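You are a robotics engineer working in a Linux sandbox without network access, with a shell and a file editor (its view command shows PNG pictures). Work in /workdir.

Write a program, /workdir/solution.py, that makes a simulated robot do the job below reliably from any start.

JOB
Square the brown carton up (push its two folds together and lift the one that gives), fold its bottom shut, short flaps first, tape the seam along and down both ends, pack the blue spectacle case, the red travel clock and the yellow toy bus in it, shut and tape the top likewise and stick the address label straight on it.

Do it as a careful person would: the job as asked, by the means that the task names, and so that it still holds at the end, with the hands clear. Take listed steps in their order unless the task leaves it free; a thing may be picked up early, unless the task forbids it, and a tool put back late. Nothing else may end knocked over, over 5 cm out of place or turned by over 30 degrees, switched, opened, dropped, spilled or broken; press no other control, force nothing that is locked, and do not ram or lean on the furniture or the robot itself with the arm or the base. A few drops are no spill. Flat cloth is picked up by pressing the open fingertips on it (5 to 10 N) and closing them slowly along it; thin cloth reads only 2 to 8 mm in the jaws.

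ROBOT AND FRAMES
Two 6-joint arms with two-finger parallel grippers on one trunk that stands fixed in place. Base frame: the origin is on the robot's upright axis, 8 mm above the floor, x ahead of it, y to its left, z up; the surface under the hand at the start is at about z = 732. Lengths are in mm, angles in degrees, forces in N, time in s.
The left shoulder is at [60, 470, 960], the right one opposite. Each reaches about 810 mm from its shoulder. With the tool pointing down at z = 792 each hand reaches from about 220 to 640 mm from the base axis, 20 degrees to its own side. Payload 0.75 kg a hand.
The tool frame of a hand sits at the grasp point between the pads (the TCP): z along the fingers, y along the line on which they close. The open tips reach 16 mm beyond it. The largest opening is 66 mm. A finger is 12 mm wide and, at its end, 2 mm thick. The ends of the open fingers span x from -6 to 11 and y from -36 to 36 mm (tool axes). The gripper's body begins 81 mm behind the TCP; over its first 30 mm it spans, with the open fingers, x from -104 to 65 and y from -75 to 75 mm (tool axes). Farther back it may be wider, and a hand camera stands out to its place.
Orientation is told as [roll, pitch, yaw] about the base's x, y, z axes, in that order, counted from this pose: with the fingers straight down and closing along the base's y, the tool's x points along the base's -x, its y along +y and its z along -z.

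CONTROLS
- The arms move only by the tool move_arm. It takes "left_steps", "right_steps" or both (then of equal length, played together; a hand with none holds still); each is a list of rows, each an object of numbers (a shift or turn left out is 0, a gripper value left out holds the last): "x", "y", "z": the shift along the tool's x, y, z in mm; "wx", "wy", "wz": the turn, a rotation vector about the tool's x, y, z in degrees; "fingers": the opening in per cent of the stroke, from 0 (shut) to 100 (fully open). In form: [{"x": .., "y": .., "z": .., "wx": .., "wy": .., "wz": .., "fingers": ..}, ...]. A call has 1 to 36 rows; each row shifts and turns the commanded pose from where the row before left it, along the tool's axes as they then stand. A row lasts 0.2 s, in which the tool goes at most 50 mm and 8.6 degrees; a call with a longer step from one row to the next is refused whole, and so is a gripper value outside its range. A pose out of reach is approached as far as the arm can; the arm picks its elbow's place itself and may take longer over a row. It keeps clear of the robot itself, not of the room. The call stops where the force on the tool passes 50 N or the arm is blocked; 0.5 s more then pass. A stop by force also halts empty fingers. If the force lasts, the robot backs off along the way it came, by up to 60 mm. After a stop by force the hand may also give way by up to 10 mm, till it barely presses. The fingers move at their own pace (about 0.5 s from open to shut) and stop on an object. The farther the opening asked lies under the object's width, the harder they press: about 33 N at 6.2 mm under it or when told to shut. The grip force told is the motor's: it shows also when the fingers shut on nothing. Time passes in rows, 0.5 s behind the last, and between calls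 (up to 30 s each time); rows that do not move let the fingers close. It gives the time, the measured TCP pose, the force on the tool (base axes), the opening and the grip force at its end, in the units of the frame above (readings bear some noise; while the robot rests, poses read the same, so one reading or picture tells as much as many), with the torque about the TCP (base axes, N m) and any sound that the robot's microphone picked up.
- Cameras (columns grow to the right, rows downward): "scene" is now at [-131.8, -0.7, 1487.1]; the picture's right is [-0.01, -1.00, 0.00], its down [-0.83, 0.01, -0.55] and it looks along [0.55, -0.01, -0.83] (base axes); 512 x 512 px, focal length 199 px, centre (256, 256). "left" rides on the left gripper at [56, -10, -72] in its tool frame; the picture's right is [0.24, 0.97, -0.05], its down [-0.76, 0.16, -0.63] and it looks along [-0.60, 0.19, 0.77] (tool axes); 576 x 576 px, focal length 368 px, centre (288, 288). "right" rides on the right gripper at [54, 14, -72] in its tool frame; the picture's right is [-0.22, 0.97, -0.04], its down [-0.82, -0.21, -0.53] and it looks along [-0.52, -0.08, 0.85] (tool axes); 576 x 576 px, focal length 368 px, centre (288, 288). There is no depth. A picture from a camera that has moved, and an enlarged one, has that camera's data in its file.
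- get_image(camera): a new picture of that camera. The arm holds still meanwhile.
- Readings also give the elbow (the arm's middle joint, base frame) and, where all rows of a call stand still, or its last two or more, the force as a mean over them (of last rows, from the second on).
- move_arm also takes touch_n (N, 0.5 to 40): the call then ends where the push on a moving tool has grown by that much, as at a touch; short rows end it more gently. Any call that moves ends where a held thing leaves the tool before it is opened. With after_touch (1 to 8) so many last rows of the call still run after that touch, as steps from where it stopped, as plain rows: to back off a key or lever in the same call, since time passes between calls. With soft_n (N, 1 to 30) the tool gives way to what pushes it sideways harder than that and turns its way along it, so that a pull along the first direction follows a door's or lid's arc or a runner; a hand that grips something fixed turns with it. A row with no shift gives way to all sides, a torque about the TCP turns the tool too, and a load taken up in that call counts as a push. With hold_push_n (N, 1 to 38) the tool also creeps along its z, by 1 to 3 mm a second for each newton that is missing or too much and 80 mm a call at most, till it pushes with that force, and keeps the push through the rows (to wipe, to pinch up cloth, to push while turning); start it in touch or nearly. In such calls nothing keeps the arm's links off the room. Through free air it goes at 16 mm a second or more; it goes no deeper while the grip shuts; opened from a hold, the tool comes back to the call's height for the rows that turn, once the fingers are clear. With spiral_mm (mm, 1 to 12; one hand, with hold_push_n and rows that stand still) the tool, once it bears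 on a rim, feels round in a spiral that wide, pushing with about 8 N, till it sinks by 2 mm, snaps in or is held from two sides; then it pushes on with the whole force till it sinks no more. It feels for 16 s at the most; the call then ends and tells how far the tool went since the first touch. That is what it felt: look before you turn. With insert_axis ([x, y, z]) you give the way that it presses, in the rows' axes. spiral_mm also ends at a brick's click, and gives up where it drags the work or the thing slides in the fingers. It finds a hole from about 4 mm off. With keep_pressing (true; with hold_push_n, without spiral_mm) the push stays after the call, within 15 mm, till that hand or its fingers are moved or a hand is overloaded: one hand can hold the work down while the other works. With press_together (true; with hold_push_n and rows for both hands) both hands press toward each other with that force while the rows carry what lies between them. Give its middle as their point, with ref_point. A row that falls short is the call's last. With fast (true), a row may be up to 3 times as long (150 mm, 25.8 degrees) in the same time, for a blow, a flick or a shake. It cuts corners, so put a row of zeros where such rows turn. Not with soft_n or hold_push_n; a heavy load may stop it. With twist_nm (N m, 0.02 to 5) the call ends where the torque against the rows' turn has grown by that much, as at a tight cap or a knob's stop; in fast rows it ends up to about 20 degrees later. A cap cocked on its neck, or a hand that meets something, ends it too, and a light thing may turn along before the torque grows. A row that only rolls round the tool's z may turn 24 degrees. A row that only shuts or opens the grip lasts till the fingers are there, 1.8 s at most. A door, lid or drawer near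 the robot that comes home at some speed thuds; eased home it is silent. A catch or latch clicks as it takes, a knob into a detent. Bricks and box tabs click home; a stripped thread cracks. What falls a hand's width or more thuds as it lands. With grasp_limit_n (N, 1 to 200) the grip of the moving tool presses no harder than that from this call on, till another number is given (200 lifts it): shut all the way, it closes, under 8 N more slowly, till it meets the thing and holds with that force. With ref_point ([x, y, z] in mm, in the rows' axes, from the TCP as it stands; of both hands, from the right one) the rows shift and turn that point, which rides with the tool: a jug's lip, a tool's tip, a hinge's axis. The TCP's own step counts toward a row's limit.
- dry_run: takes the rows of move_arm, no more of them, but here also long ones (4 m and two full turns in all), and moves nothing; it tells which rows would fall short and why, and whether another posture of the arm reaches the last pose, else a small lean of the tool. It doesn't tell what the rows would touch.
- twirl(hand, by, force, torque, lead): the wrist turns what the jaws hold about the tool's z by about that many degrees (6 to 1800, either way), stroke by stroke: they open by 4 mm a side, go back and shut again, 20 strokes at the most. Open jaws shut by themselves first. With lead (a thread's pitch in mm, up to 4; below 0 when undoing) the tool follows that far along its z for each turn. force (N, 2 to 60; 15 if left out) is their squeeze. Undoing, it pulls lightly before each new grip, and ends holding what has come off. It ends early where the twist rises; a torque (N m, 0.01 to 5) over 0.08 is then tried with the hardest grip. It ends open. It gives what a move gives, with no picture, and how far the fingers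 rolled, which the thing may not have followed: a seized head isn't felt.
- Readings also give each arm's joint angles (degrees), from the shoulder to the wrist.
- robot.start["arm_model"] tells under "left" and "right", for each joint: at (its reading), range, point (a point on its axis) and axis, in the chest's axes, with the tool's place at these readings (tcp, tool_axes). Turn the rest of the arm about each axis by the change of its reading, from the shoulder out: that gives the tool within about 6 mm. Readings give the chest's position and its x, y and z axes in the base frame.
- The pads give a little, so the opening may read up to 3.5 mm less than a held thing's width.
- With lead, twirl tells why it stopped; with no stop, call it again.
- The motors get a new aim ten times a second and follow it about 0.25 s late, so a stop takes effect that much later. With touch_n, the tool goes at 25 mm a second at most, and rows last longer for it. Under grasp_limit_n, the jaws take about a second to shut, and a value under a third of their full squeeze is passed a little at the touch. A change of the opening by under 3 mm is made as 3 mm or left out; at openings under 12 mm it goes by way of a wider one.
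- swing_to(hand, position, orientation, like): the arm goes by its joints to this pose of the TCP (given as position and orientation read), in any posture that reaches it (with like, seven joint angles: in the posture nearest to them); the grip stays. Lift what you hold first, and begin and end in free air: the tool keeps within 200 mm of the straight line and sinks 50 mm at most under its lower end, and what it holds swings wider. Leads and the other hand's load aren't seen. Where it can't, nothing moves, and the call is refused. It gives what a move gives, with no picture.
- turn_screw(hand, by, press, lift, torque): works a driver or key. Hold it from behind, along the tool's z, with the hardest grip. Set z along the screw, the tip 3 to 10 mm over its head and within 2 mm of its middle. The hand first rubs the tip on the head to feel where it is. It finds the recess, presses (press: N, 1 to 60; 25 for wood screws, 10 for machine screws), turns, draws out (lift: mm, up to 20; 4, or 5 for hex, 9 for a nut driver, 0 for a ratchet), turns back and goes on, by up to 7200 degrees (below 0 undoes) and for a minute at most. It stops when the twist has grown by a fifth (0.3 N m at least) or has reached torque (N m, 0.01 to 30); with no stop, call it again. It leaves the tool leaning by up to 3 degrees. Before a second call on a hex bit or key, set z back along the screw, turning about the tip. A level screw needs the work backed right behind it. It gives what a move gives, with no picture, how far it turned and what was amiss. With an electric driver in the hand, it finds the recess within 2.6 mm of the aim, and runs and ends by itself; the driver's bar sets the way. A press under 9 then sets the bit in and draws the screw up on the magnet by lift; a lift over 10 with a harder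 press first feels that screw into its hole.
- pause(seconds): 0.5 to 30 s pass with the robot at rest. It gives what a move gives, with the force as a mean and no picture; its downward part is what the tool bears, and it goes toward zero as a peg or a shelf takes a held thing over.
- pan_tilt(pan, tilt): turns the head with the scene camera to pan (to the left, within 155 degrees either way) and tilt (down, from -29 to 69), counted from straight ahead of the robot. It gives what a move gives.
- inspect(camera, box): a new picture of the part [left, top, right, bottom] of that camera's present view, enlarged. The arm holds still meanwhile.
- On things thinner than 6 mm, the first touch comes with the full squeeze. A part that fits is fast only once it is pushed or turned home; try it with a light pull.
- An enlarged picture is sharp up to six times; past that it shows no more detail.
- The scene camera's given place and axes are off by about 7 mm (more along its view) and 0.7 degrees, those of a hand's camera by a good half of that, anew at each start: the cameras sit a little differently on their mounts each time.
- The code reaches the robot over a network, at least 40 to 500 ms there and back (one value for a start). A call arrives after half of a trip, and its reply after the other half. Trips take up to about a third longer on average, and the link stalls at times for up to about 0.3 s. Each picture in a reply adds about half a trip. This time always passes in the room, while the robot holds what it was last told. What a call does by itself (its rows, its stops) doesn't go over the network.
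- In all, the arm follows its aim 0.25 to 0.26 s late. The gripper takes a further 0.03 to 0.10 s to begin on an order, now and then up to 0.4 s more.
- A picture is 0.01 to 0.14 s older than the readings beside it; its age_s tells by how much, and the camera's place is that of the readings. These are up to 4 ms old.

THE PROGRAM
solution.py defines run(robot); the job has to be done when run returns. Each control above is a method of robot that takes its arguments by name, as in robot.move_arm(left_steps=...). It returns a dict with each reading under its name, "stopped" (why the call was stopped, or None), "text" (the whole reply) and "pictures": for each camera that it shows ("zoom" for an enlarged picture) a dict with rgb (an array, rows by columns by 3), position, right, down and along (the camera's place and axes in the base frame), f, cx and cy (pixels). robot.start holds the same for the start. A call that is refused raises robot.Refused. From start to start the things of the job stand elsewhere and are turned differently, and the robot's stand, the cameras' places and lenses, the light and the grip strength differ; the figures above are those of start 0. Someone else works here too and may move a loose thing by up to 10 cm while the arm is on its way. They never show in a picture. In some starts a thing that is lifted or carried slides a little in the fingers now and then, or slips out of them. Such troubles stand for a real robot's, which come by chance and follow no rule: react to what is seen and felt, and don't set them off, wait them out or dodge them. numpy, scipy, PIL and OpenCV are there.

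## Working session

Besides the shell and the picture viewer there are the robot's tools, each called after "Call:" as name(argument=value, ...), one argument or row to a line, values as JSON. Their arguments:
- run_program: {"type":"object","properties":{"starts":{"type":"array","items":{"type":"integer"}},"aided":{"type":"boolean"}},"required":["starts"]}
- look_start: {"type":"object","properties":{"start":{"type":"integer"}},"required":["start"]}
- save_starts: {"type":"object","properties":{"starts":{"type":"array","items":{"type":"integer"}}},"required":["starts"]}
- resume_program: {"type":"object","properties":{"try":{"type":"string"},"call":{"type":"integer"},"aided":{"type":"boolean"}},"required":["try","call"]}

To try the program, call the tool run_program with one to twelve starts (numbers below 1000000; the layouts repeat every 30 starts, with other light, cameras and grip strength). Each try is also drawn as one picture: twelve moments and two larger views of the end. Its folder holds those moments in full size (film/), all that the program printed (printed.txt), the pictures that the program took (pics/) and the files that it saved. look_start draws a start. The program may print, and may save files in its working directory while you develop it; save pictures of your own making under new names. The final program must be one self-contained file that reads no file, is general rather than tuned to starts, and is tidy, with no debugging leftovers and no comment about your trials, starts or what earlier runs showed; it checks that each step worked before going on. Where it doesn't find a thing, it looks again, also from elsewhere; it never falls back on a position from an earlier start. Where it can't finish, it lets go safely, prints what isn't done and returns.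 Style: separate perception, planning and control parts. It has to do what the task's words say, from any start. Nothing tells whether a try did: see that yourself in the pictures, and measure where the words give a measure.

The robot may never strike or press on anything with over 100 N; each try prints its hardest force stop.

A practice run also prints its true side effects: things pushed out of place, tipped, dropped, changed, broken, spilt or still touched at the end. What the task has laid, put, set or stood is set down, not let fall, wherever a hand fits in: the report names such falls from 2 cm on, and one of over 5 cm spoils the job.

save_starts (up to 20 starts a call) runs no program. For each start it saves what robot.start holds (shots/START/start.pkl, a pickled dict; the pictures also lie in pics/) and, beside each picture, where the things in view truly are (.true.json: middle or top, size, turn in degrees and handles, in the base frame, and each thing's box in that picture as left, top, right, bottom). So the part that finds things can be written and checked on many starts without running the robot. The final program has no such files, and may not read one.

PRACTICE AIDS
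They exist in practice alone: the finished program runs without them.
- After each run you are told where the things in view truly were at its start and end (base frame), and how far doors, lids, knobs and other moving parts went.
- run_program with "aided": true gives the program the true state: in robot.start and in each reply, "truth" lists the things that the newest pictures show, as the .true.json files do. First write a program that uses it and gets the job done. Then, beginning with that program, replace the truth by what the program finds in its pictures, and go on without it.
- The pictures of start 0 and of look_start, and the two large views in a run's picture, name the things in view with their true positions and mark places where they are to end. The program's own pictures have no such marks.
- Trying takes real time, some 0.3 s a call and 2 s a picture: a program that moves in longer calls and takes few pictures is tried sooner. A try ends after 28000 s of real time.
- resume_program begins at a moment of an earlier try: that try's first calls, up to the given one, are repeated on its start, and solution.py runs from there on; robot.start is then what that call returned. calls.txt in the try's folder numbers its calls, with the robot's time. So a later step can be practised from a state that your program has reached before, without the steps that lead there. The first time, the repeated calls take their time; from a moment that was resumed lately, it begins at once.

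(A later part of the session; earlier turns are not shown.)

View /workdir/runs/150_start261/film.png

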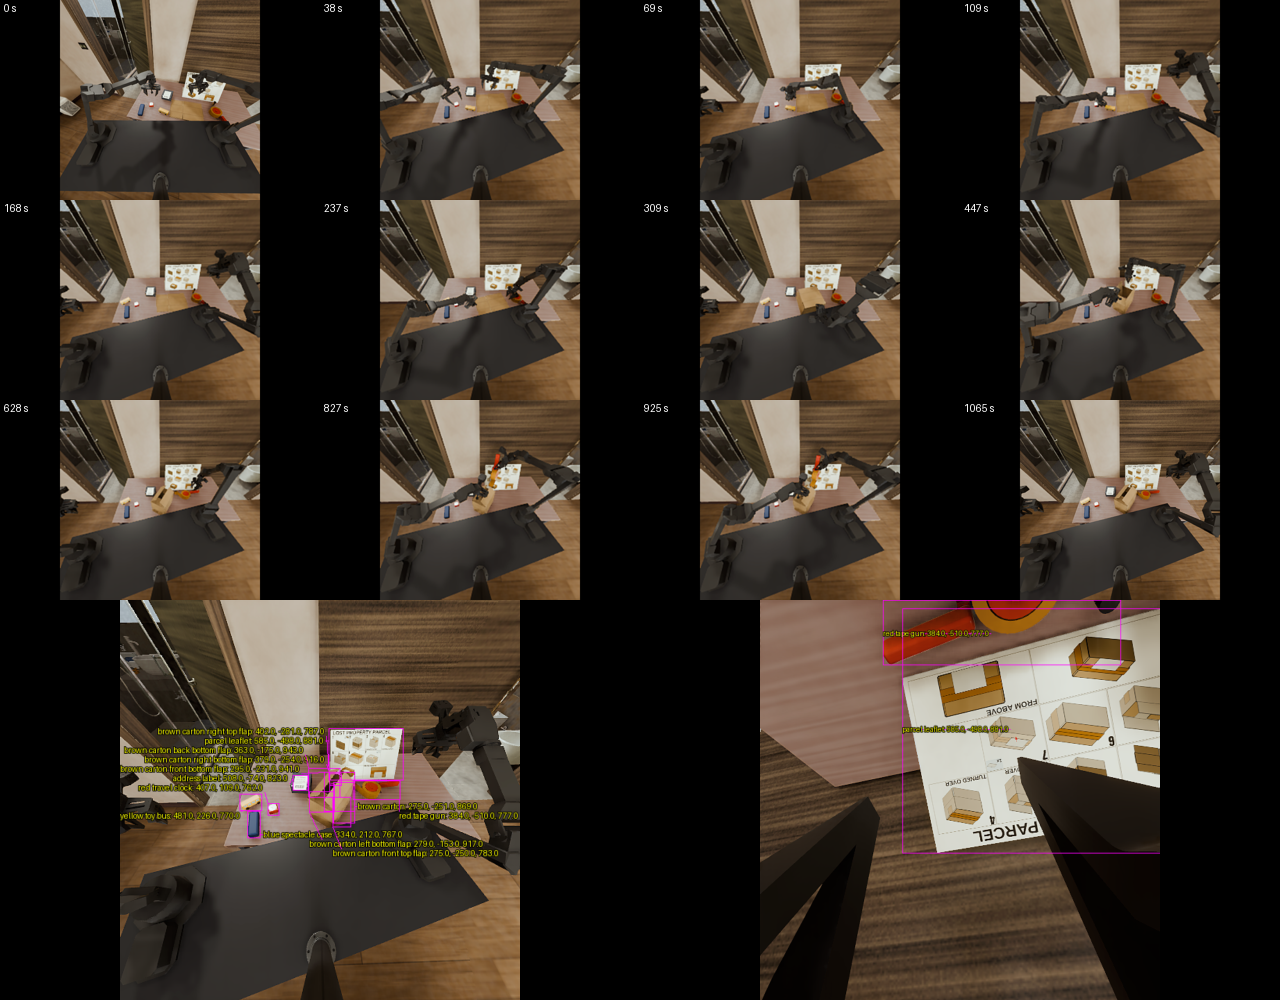

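```bash
cd /workdir; python3 - <<'EOF'
import glob,re
rows=[]
for f in sorted(glob.glob('runs/1[2-4]*/log.txt')):
    L=open(f).read().split('\n')
    for i,l in enumerate(L):
        m=re.search(r'hold_down L \[(.*?)\] sf\[(.*?)\] F\[(.*?)\] w(\d+)',l)
        if m and int(m[4])>50:
            p,s,F=[list(map(int,m[k].split(','))) for k in (1,2,3)]
            rows.append((s[2],f.split('/')[1],p,s,F))
import collections
print(len(rows),sorted(collections.Counter(r[0] for r in rows).items()))
rows.sort()
for r in rows[:8]+rows[-12:]: print(r[1:])
EOF
grep -c "do not lie flat" runs/1[2-4]*/printed.txt | grep -v ":0"; grep -n "hold_down" runs/148_start321/log.txt runs/140_start201/log.txt | cut -c1-160
```

```text
114 [(-6, 4), (-5, 8), (-4, 7), (-3, 35), (-2, 38), (-1, 15), (0, 7)]
('125_start6', [410, -99, 914], [4, -1, -6], [-1, 2, 17])
('136_start172', [339, -51, 920], [3, -2, -6], [0, 1, 18])
('148_start314', [376, -100, 914], [4, 0, -6], [1, -3, 22])
('148_start314', [376, -100, 915], [4, 0, -6], [-2, 3, 16])
('125_start37', [383, -94, 919], [0, -1, -5], [0, -1, 15])
('125_start52', [330, -56, 919], [3, -1, -5], [0, 3, 18])
('136_start156', [413, -99, 912], [1, 0, -5], [-2, 1, 16])
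('140_start194', [358, -75, 913], [3, -2, -5], [-2, 2, 16])
('136_start157', [364, -60, 848], [3, -2, -1], [1, 0, 13])
('140_start181', [300, -100, 848], [4, -1, -1], [0, -2, 13])
('140_start189', [321, -68, 857], [2, -3, -1], [1, 0, 13])
('140_start197', [351, -47, 862], [3, -2, -1], [-1, 3, 14])
('140_start209', [337, -75, 855], [0, -4, -1], [1, 0, 13])
('132_start105', [292, -68, 852], [0, -5, 0], [-1, 2, 14])
('132_start92', [352, -61, 839], [4, -2, 0], [-1, 1, 13])
('136_start153', [311, -31, 845], [2, -2, 0], [-1, 2, 14])
('136_start154', [343, -64, 851], [5, -1, 0], [-1, 0, 13])
('136_start176', [321, -91, 838], [2, -2, 0], [0, 1, 12])
('140_start191', [307, -88, 839], [3, -4, 0], [1, -1, 12])
('140_start207', [347, -53, 847], [2, -3, 0], [0, 0, 13])
runs/148_start321/log.txt:244:#257 hold_down L [294,-135,927] sf[3,-2,-5] F[-2,4,17] w64
runs/148_start321/log.txt:262:#266 hold_down L [341,-112,922] sf[7,-3,-1] F[1,2,29] w0
runs/140_start201/log.txt:194:#215 hold_down L [291,-133,927] sf[3,0,-5] F[-1,2,18] w62
runs/140_start201/log.txt:211:#224 hold_down L [346,-116,922] sf[3,-3,0] F[6,-2,32] w0
runs/140_start201/log.txt:483:#479 hold_down L [315,-87,857] sf[2,-3,-3] F[-1,3,15] w63
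runs/140_start201/log.txt:506:#495 hold_down L [311,-92,857] sf[5,-2,-2] F[-1,3,15] w66
runs/140_start201/log.txt:521:#503 hold_down L [362,-75,852] sf[8,-6,3] F[1,5,33] w0
```

```bash
cd /workdir; cat src/z_dev.py; cat src/o_gun.py | sed -n 1,159p; grep -n "" runs/150_start261/calls.txt | sed -n 250,300p | cut -d: -f2 | tr '\n' ';'
```

```text
# ------------------------------------------------------------------ development harness
import pickle, json, base64, time, sys, zlib
from PIL import Image
GUN_ON_ROLL,GUN_ON_ROLLER,GUN_ON_NOSE=GUNS_ON_EDGE
LOG=open('log.txt','w',buffering=1)
def f1(v): return np.round(np.asarray(v, float), 1).tolist()
def f0(v): return np.round(np.asarray(v, float)).astype(int).tolist()
_print=print
def log(*a): _print(*a,file=LOG)
def print(*a): log('PRINT',*a); _print(*a)
def plain(o):
    return pickle.dumps(o)
class Spy:
    def __init__(s,robot,n=0):
        s.r=robot; s.n=n; s.start=robot.start; s.Refused=robot.Refused; s.T={}; s.t=robot.start.get('clock',0); s.fresh={}
    def __getattr__(s,name):
        def call(**k):
            try: r=getattr(s.r,name)(**k)
            except s.Refused as e:
                s.n+=1; log(f'#{s.n} REFUSED',name,e); raise
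            s.n+=1; s.t=r.get('clock',s.t)
            t=r.get('truth') or []
            if r.get('pictures'):
                s.fresh={x['name']:x for x in (t['things'] if isinstance(t,dict) else t)}; s.T.update(s.fresh)
            extra=[l for l in r['text'].split('\n') if 'reach' in l or 'heard' in l]
            if r['stopped'] or extra: log(f'#{s.n} !!',name,(r['stopped'] or '')[:150],[e[:170] for e in extra])
            return r
        return call
def short(n): return ''.join(w[0] for w in n.split()[2:])
def truth_line(T):
    c=T.get('brown carton',{})
    return ' '.join(f"{short(n)}={t['now']:.0f}" for n,t in sorted(T.items()) if 'now' in t and abs(t['now'])>1.5)+f" {c.get('centre','')} {c.get('yaw','')} {c.get('tilt','')}"
def save_pic(rig,p,tag):
    name=f'p{rig.robot.n:03d}_{tag}'
    Image.fromarray(p.rgb).save(name+'.png')
    pickle.dump(dict(cam=tuple(p.camera),f=p.focal,c=p.centre,hidden=np.packbits(p.hidden) if getattr(p,'hidden',None) is not None else None,truth=rig.robot.fresh,table=rig.calibration.table,errors=rig.calibration.errors,
        arms={h:(a.q_read,a.width) for h,a in rig.arms.items()}),open(name+'.pkl','wb'))
_raw,_view,_move=Rig.raw_view,Rig.view,Rig.move
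def _raw2(s,*a):
    p=_raw(s,*a)
    if sys._getframe(1).f_code.co_name!='view': save_pic(s,p,'raw')
    return p
def _view2(s,*a):
    dump(JOB,s.robot.n)
    p=_view(s,*a); f=sys._getframe(1); tag=f.f_code.co_name.strip('<>_'); save_pic(s,p,tag); log(f'#{s.robot.n} t={s.robot.t:.0f} view {tag}<{f.f_back.f_code.co_name}',truth_line(s.robot.fresh)); return p
def _move2(s,*a,**k):
    ok=_move(s,*a,**k); f=sys._getframe(1)
    if f.f_code.co_name in ('grip','shift'): f=f.f_back
    if f.f_code.co_name!='travel' or max(norm(x.shortfall) for h,x in s.arms.items() if h in k)>8:
        log(f'#{s.robot.n} {f.f_code.co_name}',*[f"{h[0].upper()} {f0(x.tip)} sf{f0(x.shortfall)} F{f0(x.force)} w{x.width:.0f}".replace(', ',',') for h,x in s.arms.items() if h in k])
    return ok
_hv=Rig.hand_view
def _hv2(s,side):
    dump(JOB,s.robot.n); p=_hv(s,side); save_pic(s,p,'hand'); log(f'#{s.robot.n} hand view'); return p
Rig.hand_view=_hv2
_view2.__name__='view'
Rig.raw_view,Rig.view,Rig.move=_raw2,_view2,_move2

class _P(pickle.Pickler):
    def persistent_id(s,o):
        if isinstance(o,Spy): return 'robot'
        if isinstance(o,Kind) or (isinstance(o,type) and globals().get(o.__name__) is o): return next(k for k,v in globals().items() if v is o)
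class _U(pickle.Unpickler):
    def persistent_load(s,k): return s.spy if k=='robot' else globals()[k]
def dump(job,name):
    job.rig.wide_view.rgb=job.rig.wide_view.rgb[:,:1]*0
    with open(f'cp_{name}.pkl','wb') as f: _P(f).dump((job.rig.robot.n,job.__dict__))
def checkpoint(job,name):
    dump(job,name)
    log(f'== {name} done #{job.rig.robot.n} t={job.rig.robot.t:.0f}')
_look=Scene.look_at_carton; _quality=Edges.quality
def _quality2(s,l):
    r=_quality(s,l); s.last=r; Edges.last=r; return r
def _look2(s,*a,**k):
    c=_look(s,*a,**k); pickle.dump([[tuple(x.base),*x[1:]] for x in (a[0],c or a[0])]+[{n:v for n,v in k.items() if n!='shapes'}],open(f'p{s.view.__self__.robot.n:03d}.fit','wb'))
    log('  carton q=%.2f len=%.0f'%Edges.last,*((f0(c.panels()[0].corners().mean(0)),'yaw %.1f corner %.1f'%(c.base.yaw,c.corner),f0(c.flaps)) if c else ('NONE',))); return c
Scene.look_at_carton=_look2; Edges.quality=_quality2
def run(robot):
    import io, traceback
    global JOB
    spy=Spy(robot); job=JOB=Job(spy)
    if STATE:
        loaded=[]
        for st in STATE:
            u=_U(io.BytesIO(zlib.decompress(base64.b64decode(st)))); u.spy=spy; loaded.append(u.load())
        spy.n,d=min(loaded,key=lambda x:sum(np.abs(x[1]['arms'][h].q_read-job.arms[h].q_read).sum()+np.abs(x[1]['arms'][h].force-job.arms[h].force).sum()*.01 for h in SIDES)); job.__dict__.update(d); log('resumed at',spy.n)
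        for a in job.arms.values(): a.__dict__.setdefault('opening',a.width)
        job.scene.__dict__.setdefault('gun_droops',False)
    for name in DEV_STEPS:
        try: (getattr(job,name) if hasattr(job,name) else lambda: globals()[name](job))()
        except Exception as e:
            log(traceback.format_exc()); print('FAILED',name,f'#{spy.n}',repr(e)[:150]); break
        checkpoint(job,name)
def PEEP(job):
    job.rig.view(job.scene.carton.middle+60*UP,230)
def peeping(*names):
    m=Rig.move
    def move(s,*a,**k):
        ok=_move(s,*a,**k); f=sys._getframe(1)
        if f.f_code.co_name!='travel': log(f'#{s.robot.n} {f.f_code.co_name}',*[f"{h[0].upper()} {f0(x.tip)} sf{f0(x.shortfall)} F{f0(x.force)} w{x.width:.0f}".replace(', ',',') for h,x in s.arms.items() if h in k])
        if f.f_code.co_name in names: PEEP(JOB)
        return ok
    Rig.move=move
# ======================================================================================
# The job
# ======================================================================================

class GunHandling(Worker):
    """Taking the tape gun in the right hand, and putting it back."""

    gun_home, gun_is_out = None, False      # where the gun belongs, and whether it has been taken from there
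    gun_taken = gun_seat = None             # the tool's pose in the gun's frame: as taken, and as last seen or felt

    def gun_is_home(self):
        gun, home = self.scene.things[GUN], self.gun_home
        return home and norm(gun.middle - home.middle) < 28 and gun.pose.gap(home.pose)[1] < 16

    def take_gun(self, grasp, lift=50.0):
        gun = self.scene.things[GUN]
        self.straddle('right', GUN, gun_way(gun, grasp)[0], min(gun.kind.handle_width + 28, WIDEST))
        self.grasp('right', GUN, gun_load(grasp) if lift else NO_LOAD, gun.kind.handle_width)
        if not (self.gun_is_out or self.gun_is_home()):
            self.gun_home = gun
        self.gun_is_out, self.gun_taken, self.gun_seat = True, grasp, grasp
        self.shift({'right': lift * UP}, step=20)
        self.check_hold('right')

    def leave_gun(self, gun, way):
        self.release('right', min(self.arms['right'].width + 32, WIDEST))
        self.scene.things[GUN] = gun
        self.rig.move(step=15, right=way[1:])

    def lay_gun(self, goal):
        way = gun_way(goal, self.gun_taken)
        self.travel('right', way[0].shifted(50 * UP))
        self.set_down('right', way[0], 11)
        self.leave_gun(goal, way)

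    def tip_gun(self, fallen, grasp):
        way = tipping_way(self.scene.things[GUN], grasp)
        self.take_gun(grasp, lift=0)
        self.rig.move(step=8, turn=4, right=way)
        self.leave_gun(fallen, way_from_handle(way[-1], True))

    def topple_gun(self, fallen, way):
        self.travel('right', way[0], 0)
        self.rig.move(step=8, touch_n=15, right=way)
        self.scene.things[GUN] = fallen

    def slide_gun(self):
        """Slide the gun to where it can be picked up. To be slid by its roll it had best lie flat."""
        gun = self.scene.things[GUN]
        if tow := plan_gun_tow(self.scene, gun):
            grasp, moved = tow.option
            way = gun_way(moved, grasp)
            self.take_gun(grasp, lift=0)
            self.rig.move(step=10, right=way[0])
            self.leave_gun(moved, way)
        elif toppling := plan_toppling(self.scene, gun, GUN) or plan_toppling(self.scene, gun, GUN_ON_FACE):
            self.topple_gun(*toppling.option)
        elif pull := plan_gun_pull(self.scene, gun):
            moved, way = pull.option
            self.drag('right', way)
            self.scene.things[GUN] = moved
        else:
            raise Trouble('the tape gun is out of reach')

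    def move_gun(self, plan):
        """Lay the gun elsewhere by a plan, or slide it if there is none."""
        if not plan:
            return self.slide_gun()
        grasp, goal = plan.option
        self.take_gun(grasp)
        self.lay_gun(goal)

    @persistent
    def find_gun(self):
        """Find the gun. If it has fallen on another side than its plate, turn it back, one side at a time."""
        self.park('left')
        scene, gun = self.scene, self.find(GUN)
        if gun.kind is GUN:
            return gun
        if tipping := plan_tipping(scene, gun):
            self.tip_gun(*tipping.option)
        else:
            kind, grasps = GUN_TIPPED if gun.kind is GUN_ON_FACE else gun.kind, carrying_grasps(scene, gun)
            self.move_gun(plan_gun_rest(scene, grasps, kind, lambda moved: plan_tipping(scene, moved).slack)
                          or plan_gun_rest(scene, grasps, gun.kind))
        raise Mishap('the tape gun had to be turned over')

    def gun_hinders(self, plan, planner):
        """For a poor plan, the much better one that there would be with the gun out of the way, if any."""
        better = plan.slack < 0.4 and not self.gun_is_out and planner(self.scene.imagined(without=GUN))
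        return better and better.slack > 1.5 * plan.slack and better

    @persistent
    def lay_gun_aside(self, carton):
        """Have the gun lie well away from the flat carton's right fold, till it is needed."""
        def slack(gun):
            return Blocks(gun.boxes()).gaps(carton.base.at([(LENGTH + WIDTH) * EX])).min() / 50 - 2.8

        gun = self.find_gun()
        if not self.gun_is_out or slack(gun) < -0.4:
            self.move_gun(plan_gun_rest(self.scene, carrying_grasps(self.scene, gun), GUN, slack))
            self.find_gun()

    def see_gun_seat(self):
        arm = self.arms['right']
        gun = self.scene.look_at_gun(arm.pose @ gun_grasp().inverse())
        if gun:
            self.gun_seat = gun.inverse() @ arm.pose
            arm.load = gun_load(self.gun_seat)
        return gun

    @persistent
    def wield_gun(self):
        """Hold the gun upright beside the carton and see how it sits in the jaws."""
        scene, was_held = self.scene, 'right' in self.held
        if not was_held:
            gun = self.find_gun()
            plan = plan_gun_grasp(scene, gun)
            if not plan:
                grasps = carrying_grasps(scene, gun)
                self.move_gun(plan_gun_rest(scene, grasps, GUN, lambda moved: gun_slack(scene, moved, gun_grasp()))
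                              or plan_gun_rest(scene, grasps))
                raise Mishap('the tape gun had to be laid ready')
            self.take_gun(plan.option)
            self.pass_halt()
        self.travel('right', BESIDE_RIGHT_END.goal(scene.carton, self.gun_seat).pose)
        seen = self.from_elsewhere(self.see_gun_seat)
        slid = self.gun_seat.gap(self.gun_taken)[0] > (12 if was_held else 22)
        if not seen or slid:
            self.put_gun_down()
            raise Mishap('the tape gun has slid in the jaws')

    def pass_halt(self):
        halt = plan_gun_halt(self.scene, self.gun_seat)
        if halt:
            self.travel('right', halt.option)

    def put_gun_down(self):
        if 'right' in self.held:
            grasps = [self.gun_taken]
            plan = plan_gun_move(self.scene, grasps, self.gun_home) or plan_gun_rest(self.scene, grasps)
            if not plan:
                raise Trouble('there is no place for the tape gun')
            self.pass_halt()
            self.lay_gun(plan.option[1])

    @persistent
    def put_gun_back(self):
        self.put_gun_down()
        scene, gun = self.scene, self.find_gun()
        if not self.gun_is_home():
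            grasps, homing = (carrying_grasps(scene, each) for each in (gun, self.gun_home))
            self.move_gun(plan_gun_move(scene, grasps, self.gun_home)
                          or plan_gun_rest(scene, grasps, GUN, lambda moved: plan_gun_move(scene, homing, moved).slack)
                          or plan_gun_rest(scene, grasps))
            raise Mishap('the tape gun was not at its place')
        self.gun_is_out = False


250 609.4 s inspect;251 612.4 s move_arm;252 613.4 s move_arm;253 614.9 s move_arm;254 616.2 s move_arm;255 619.4 s move_arm;256 621.4 s move_arm;257 622.2 s move_arm;258 623.1 s move_arm;259 623.9 s move_arm;260 624.9 s move_arm;261 626.3 s move_arm;262 628.1 s move_arm;263 632.0 s move_arm;264 632.1 s inspect;265 639.5 s move_arm;266 639.6 s inspect;267 642.6 s move_arm;268 643.7 s move_arm;269 645.1 s move_arm;270 646.3 s move_arm;271 654.2 s move_arm;272 655.1 s move_arm;273 657.5 s move_arm;274 657.6 s inspect;275 666.2 s move_arm;276 666.3 s inspect;277 668.7 s move_arm;278 672.5 s move_arm;279 674.0 s move_arm;280 675.4 s move_arm;281 677.4 s move_arm;282 679.2 s move_arm;283 684.9 s move_arm;284 685.0 s inspect;285 689.1 s move_arm;286 689.2 s inspect;287 697.9 s move_arm;288 698.0 s inspect;289 700.4 s move_arm;290 704.3 s move_arm;291 705.7 s move_arm;292 707.1 s move_arm;293 709.1 s move_arm;294 710.9 s move_arm;295 716.6 s move_arm;296 716.7 s inspect;297 721.0 s move_arm;298 721.1 s inspect;299 729.8 s move_arm;300 729.9 s inspect;
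```

```bash
cd /workdir; cp -r src tmp/src_run150; cat > tmp/e.py <<'EOF'
import sys; sys.path.insert(0,'/workdir/dev')
from sub import *
sub('r_', '''        for more in (0, 6, 12):
            self.rig.move(step=8, rest=1, left=down._replace(push=down.push - more * UP))
            if abs(self.arms['left'].shortfall[2]) < 6:
''', '''        for more, allowed in ((0, 5), (6, 8), (12, 12)):
            self.rig.move(step=8, rest=1, left=down._replace(push=down.push - more * UP))
            if -3 - allowed < self.arms['left'].shortfall[2] < 1 + allowed:
''')
EOF
python3 tmp/e.py; python3 - <<'EOF'
import glob,re,collections,numpy as np
D=collections.defaultdict(list)
for f in sorted(glob.glob('runs/1[2-4]*/log.txt')):
    if int(f.split('/')[1][:3])<125: continue
    L=open(f).read().split('\n')
    for i,l in enumerate(L):
        if l.startswith('felt'): D['felt'].append(max(eval(l[5:])))
        if l.startswith('span'): D['span'].append(float(l.split()[2]))
        if l.startswith('sunk'): D['sunk'].append(float(l.split()[1])); D['felt-contact'].append(np.linalg.norm(eval(l[l.index('['):])))
        if l.startswith('tape ['): v=eval(l[5:]); D['tapemin'].append(v[0]); D['tapemed'].append(v[1])
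        if l.startswith('there'): D['there'].append(float(l.split()[1]))
        if l.startswith('gun ['): D['gunscore'].append(float(l.split()[-1]))
        ms=re.findall(r'([LR]) \[(.*?)\] sf\[(.*?)\] F\[(.*?)\] w(\d+)',l)
        if ms:
            n=l.split()[1]; s=np.array(eval(ms[0][2]))
            if n=='sinks_to': D['sinks_z'].append(s[2]); D['sinks_F'].append(np.linalg.norm(eval(ms[0][3])))
            if n=='hold_down' and int(ms[0][4])<20: D['sidehold_z'].append(s[2])
            if n=='press_roller': D['roller_sf'].append(np.linalg.norm(s))
for k,v in D.items(): print(k,len(v),np.round(np.percentile(v,(0,1,5,25,50,75,95,99,100)),2))
C=collections.Counter()
for f in glob.glob('runs/1[345]*/printed.txt'):
    if int(f.split('/')[1][:3]) in (132,136,140,144,149,150):
        for l in set(open(f).read().split('\n')): C[l[:90]]+=1
for l,n in C.most_common(40): print(n,l)
EOF
grep -c "finger came down" runs/1[345]*/printed.txt | grep -v ":0"
```

```text
span 97 [-43.7  -37.46 -25.66  -0.8    0.1    1.3   20.44  22.21  22.4 ]
there 583 [-0.04  0.24  0.34  0.41  0.44  0.51  0.59  0.61  0.62]
sinks_z 1094 [-10.  -3.  -2.  -1.   0.   1.   2.   4.  12.]
sinks_F 1094 [0.   0.   0.   1.   1.41 2.24 3.32 5.21 8.06]
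gunscore 232 [0.44 0.53 0.56 0.9  1.01 1.07 1.09 1.11 1.12]
roller_sf 1135 [ 0.    1.    1.73  3.74  5.83  7.68 18.06 26.91 34.71]
sunk 1135 [-7.5  -5.67 -3.8  -0.3   1.2   6.9  18.92 28.63 35.9 ]
felt-contact 1135 [ 0.    0.    1.41  4.36 10.25 17.33 33.71 69.74 89.36]
sidehold_z 110 [-3.   -3.   -2.   -1.    0.    2.    3.55  4.    4.  ]
tapemin 231 [  4.    9.5  29.5  62.5  89.  121.5 173.5 205.4 211. ]
tapemed 231 [ 12.   27.3  38.   76.5 104.  141.5 188.  219.4 225. ]
felt 98 [-0.7  -0.51 -0.31 -0.1   0.15  0.4   3.03  3.51  3.9 ]
70 
27 The parcel is packed, taped and labelled.
20 Once more, since the tape gun was not at its place.
17 Once more, since the right hand has missed or lost what it was to hold.
8 Once more, since a short flap did not go in.
7 Once more, since the tape gun had to be laid ready.
7 Once more, since the tape gun had to be turned over.
6 Once more, since the spectacle case had to be pulled nearer.
6 Once more, since the spectacle case had to be laid ready.
5 Once more, since a fold has slipped off the fingertips.
4 Once more, since the travel clock had to be pulled nearer.
4 Once more, since the tape gun droops too far.
3 Once more, since the long flaps do not stay in.
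3 Once more, since a thing is not where it was.
3 Once more, since the toy bus had to be pulled nearer.
3 Once more, since the tape gun is not where it was.
2 Once more, since a finger came down on the spectacle case.
2 Once more, since the carton does not stay square.
2 Once more, since the tape has gaps.
2 Once more, since the long flaps jam.
2 Once more, since the roller has left its way.
2 Once more, since the left hand has missed or lost what it was to hold.
1 FAILED stand_up #162 Trouble('the carton is not to be seen in the shape that it should hav
1 Stopped, since the long flaps do not lie flat. Not done: taping the bottom; turning it ove
1 Once more, since the long flaps do not lie flat.
1 Stopped, since there is no room for the hands. Not done: squaring the carton up; standing 
1 Stopped, since the tape gun had to be turned over. Not done: taping the bottom; turning it
1 FAILED shut_bottom #257 Trouble('the short flaps do not stay down')
1 Once more, since the folds do not give.
1 Once more, since the spectacle case is not where it was.
1 Once more, since the long flaps do not stay apart.
1 Once more, since the tape gun has slid in the jaws.
1 FAILED tape_bottom #741 Trouble('the tape gun had to be laid ready')
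1 FAILED tape_bottom #272 Trouble('the tape gun is out of reach')
1 Stopped, since the carton is not to be seen in the shape that it should have. Not done: ta
1 FAILED square_up #310 Cramped('there is no room for the hands')
1 Stopped, since a thing is not where it was. Not done: taping the top; sticking the address
1 FAILED shut_bottom #135 Cramped('there is no room for the hands')
1 Once more, since the hands have missed or lost the carton.
1 Once more, since the toy bus had to be laid ready.
runs/136_start176/printed.txt:1
runs/150_start236/printed.txt:2
runs/150_start262/printed.txt:2
```

```bash
cd /workdir; python3 - <<'EOF'
from PIL import Image, ImageDraw
import glob
fs=sorted(glob.glob('runs/150_*/film.png')); W=Image.new('RGB',(5*360,2*360))
for i,f in enumerate(fs):
    im=Image.open(f).convert('RGB').crop((1090,455,1160,525)).resize((360,360),Image.LANCZOS); ImageDraw.Draw(im).text((3,3),f.split('/')[1],fill=(255,255,0)); W.paste(im,(i%5*360,i//5*360))
W.save('tmp/ends150.png')
EOF
```

```text
(no output)
```

View /workdir/tmp/ends150.png

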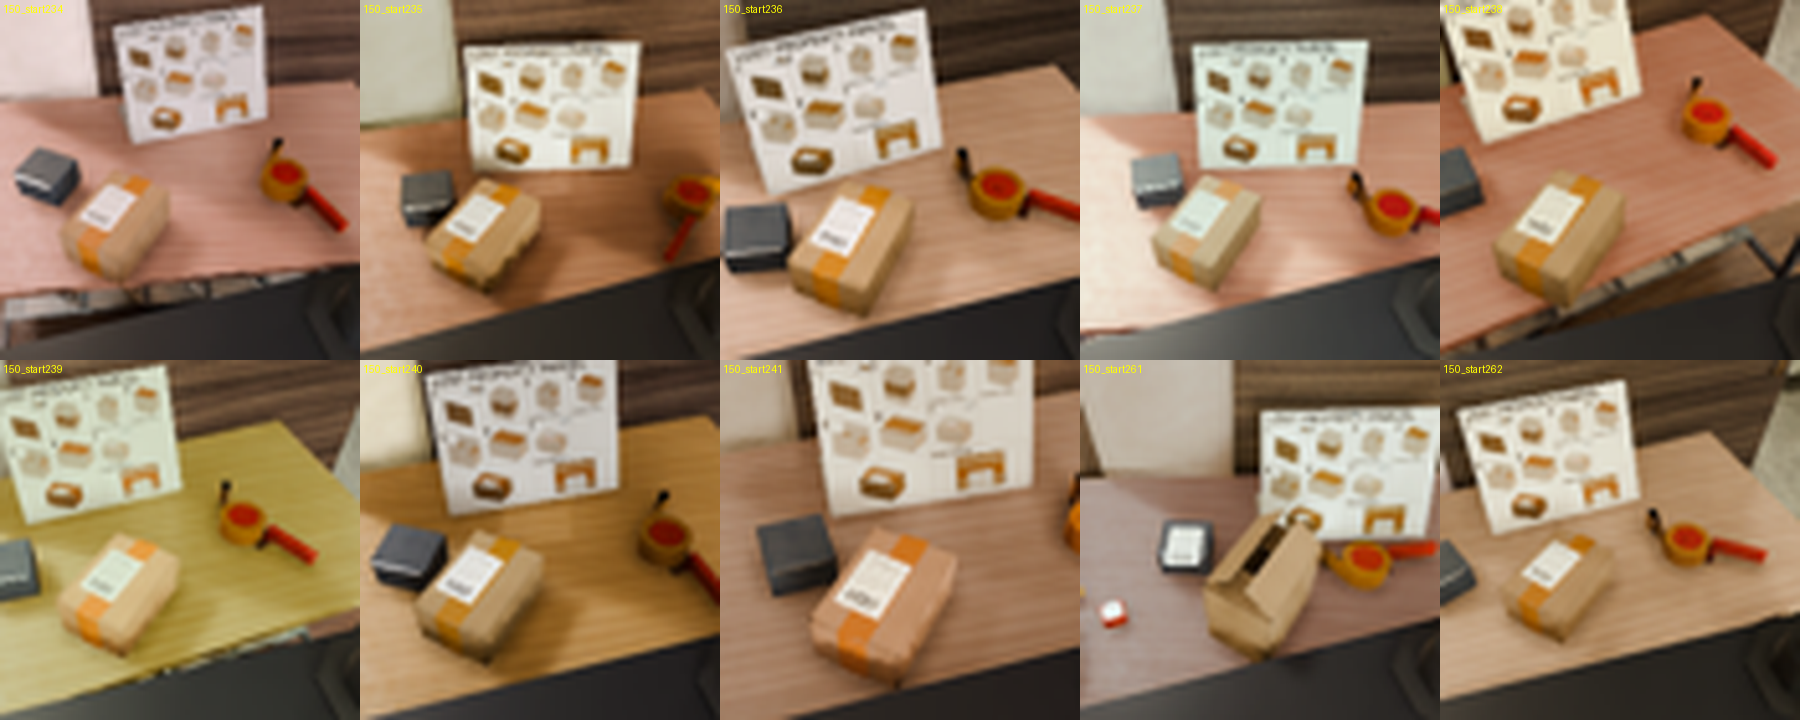

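```bash
cd /workdir; grep -n -B14 -A10 "finger came down" runs/136_start176/log.txt | cut -c1-150; grep -h "sinks_to" runs/1[2-4]*/log.txt | awk -F'[][]' '{split($4,a,","); if (a[3]<=-4) print}' | head -20; python3 build.py final; python3 dev/lint.py; awk 'length>120' solution.py | head -3
```

```text
384-#382 t=930 view is_packed<pack_item btf=-33 [412.0, -59.0, 783.0] -40.0 90
385-packed [689, 0, 121]
386-#383 t=930 view look<look_for btf=-33 [412.0, -59.0, 783.0] -40.0 90
387-fits [np.float64(1.18)]
388-found travel clock ([420, 218, 744], -20, np.float64(1.18))
389-#385 t=940 view is_gone<straddle bbf=90 btf=-33 bw=93 ftf=-38 lw=87 [412.0, -59.0, 783.0] -40.0 90
390-there 0.55 346
391-#386 !! move_arm stopped in row 7 (left hand): the force on the tool changed by as much as was asked; the commanded pose now lies on the row's lin
392-#386 sinks_to L [415,216,757] sf[0,0,0] F[3,-2,5] w66
393-#387 straddle L [415,213,810] sf[-1,2,-9] F[2,-2,-2] w66
394-#388 sinks_to L [414,214,757] sf[-1,1,-10] F[-4,2,4] w66
395-#389 straddle L [419,225,809] sf[-1,-1,-8] F[2,-1,-1] w66
396-#390 sinks_to L [419,225,756] sf[-2,-1,-9] F[-4,2,0] w66
397-#391 withdraw L [420,224,839] sf[-3,0,-12] F[1,-1,-2] w66
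398:PRINT Once more, since a finger came down on the travel clock.
399-#394 t=965 view look<look_for btf=-33 [412.0, -59.0, 783.0] -40.0 90
400-fits [np.float64(1.17)]
401-found travel clock ([423, 217, 743], 160, np.float64(1.17))
402-#396 t=970 view is_gone<straddle bbf=90 btf=-33 bw=93 ftf=-38 lw=87 [412.0, -59.0, 783.0] -40.0 90
403-there 0.55 343
404-#397 sinks_to L [420,212,747] sf[2,1,0] F[-1,2,1] w66
405-#398 sinks_to L [420,212,736] sf[2,1,0] F[-2,1,1] w66
406-#399 grasp L [420,211,736] sf[1,2,0] F[1,1,3] w58
407-#400 pick_up L [421,212,786] sf[0,1,0] F[2,-1,-2] w58
408-#402 t=982 view look_at_carton<_look2 bbf=90 btf=-33 bw=93 fbf=90 ftf=-38 lw=87 rbf=90 rw=87 [412.0, -59.0, 783.0] -40.0 90
#155 sinks_to L [683,214,746] sf[-2,1,-5] F[-1,1,1] w66
#393 sinks_to L [355,326,762] sf[-3,3,-5] F[1,0,1] w66
#394 sinks_to L [354,327,750] sf[-1,2,-4] F[-1,1,1] w66
#343 sinks_to L [356,350,746] sf[-3,-1,-4] F[-1,0,1] w66
#388 sinks_to L [414,214,757] sf[-1,1,-10] F[-4,2,4] w66
#390 sinks_to L [419,225,756] sf[-2,-1,-9] F[-4,2,0] w66
#78 sinks_to R [550,-369,874] sf[-4,3,-4] F[2,0,3] w66
#320 sinks_to R [682,-402,744] sf[2,1,-4] F[-2,-1,3] w56
#151 sinks_to L [714,204,765] sf[-2,4,-8] F[-5,2,6] w66
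unused var eye in seen_from 719
[438, 573, 674]
```

```bash
cd /workdir; cat > tmp/e.py <<'EOF'
import sys; sys.path.insert(0,'/workdir/dev')
from sub import *
sub('n_', '''from_above(beside)[0]]})
''', '''from_above(beside)[0]]})
                self.travel(side, from_above(beside)[0], width)
''')
EOF
python3 tmp/e.py; cd dev; OMP_NUM_THREADS=1 python3 sim.py : 21,6 | cut -c1-200; cat > ../tmp/st.py <<'EOF'
_m=Rig.move; _n=[0]
def _mv(s,*a,**k):
    ok=_m(s,*a,**k)
    if __import__('sys')._getframe(1).f_code.co_name=='sinks_to':
        _n[0]+=1
        if _n[0]%3==1:
            [s.arms[h].forget_command() for h in SIDES if h in k]; return False
    return ok
Rig.move=_mv
EOF
OMP_NUM_THREADS=1 python3 sim.py : 0,26 ../tmp/st.py | cut -c1-300; cd ..; python3 build.py final; python3 dev/lint.py; awk 'length>120' solution.py | head -3; cp solution.py tmp/final_151.py
```

```text
21 16s sim1186 [350, -130, -49]   
6 10s sim987 [425, -90, -44]   
0 10s sim1030 [395, -90, -44]   
26 19s sim1179 [365, -110, -39]   HIT left feeder square_up>make_room>slide_flat_carton>feel_table
unused var eye in seen_from 719
[438, 573, 674]
```

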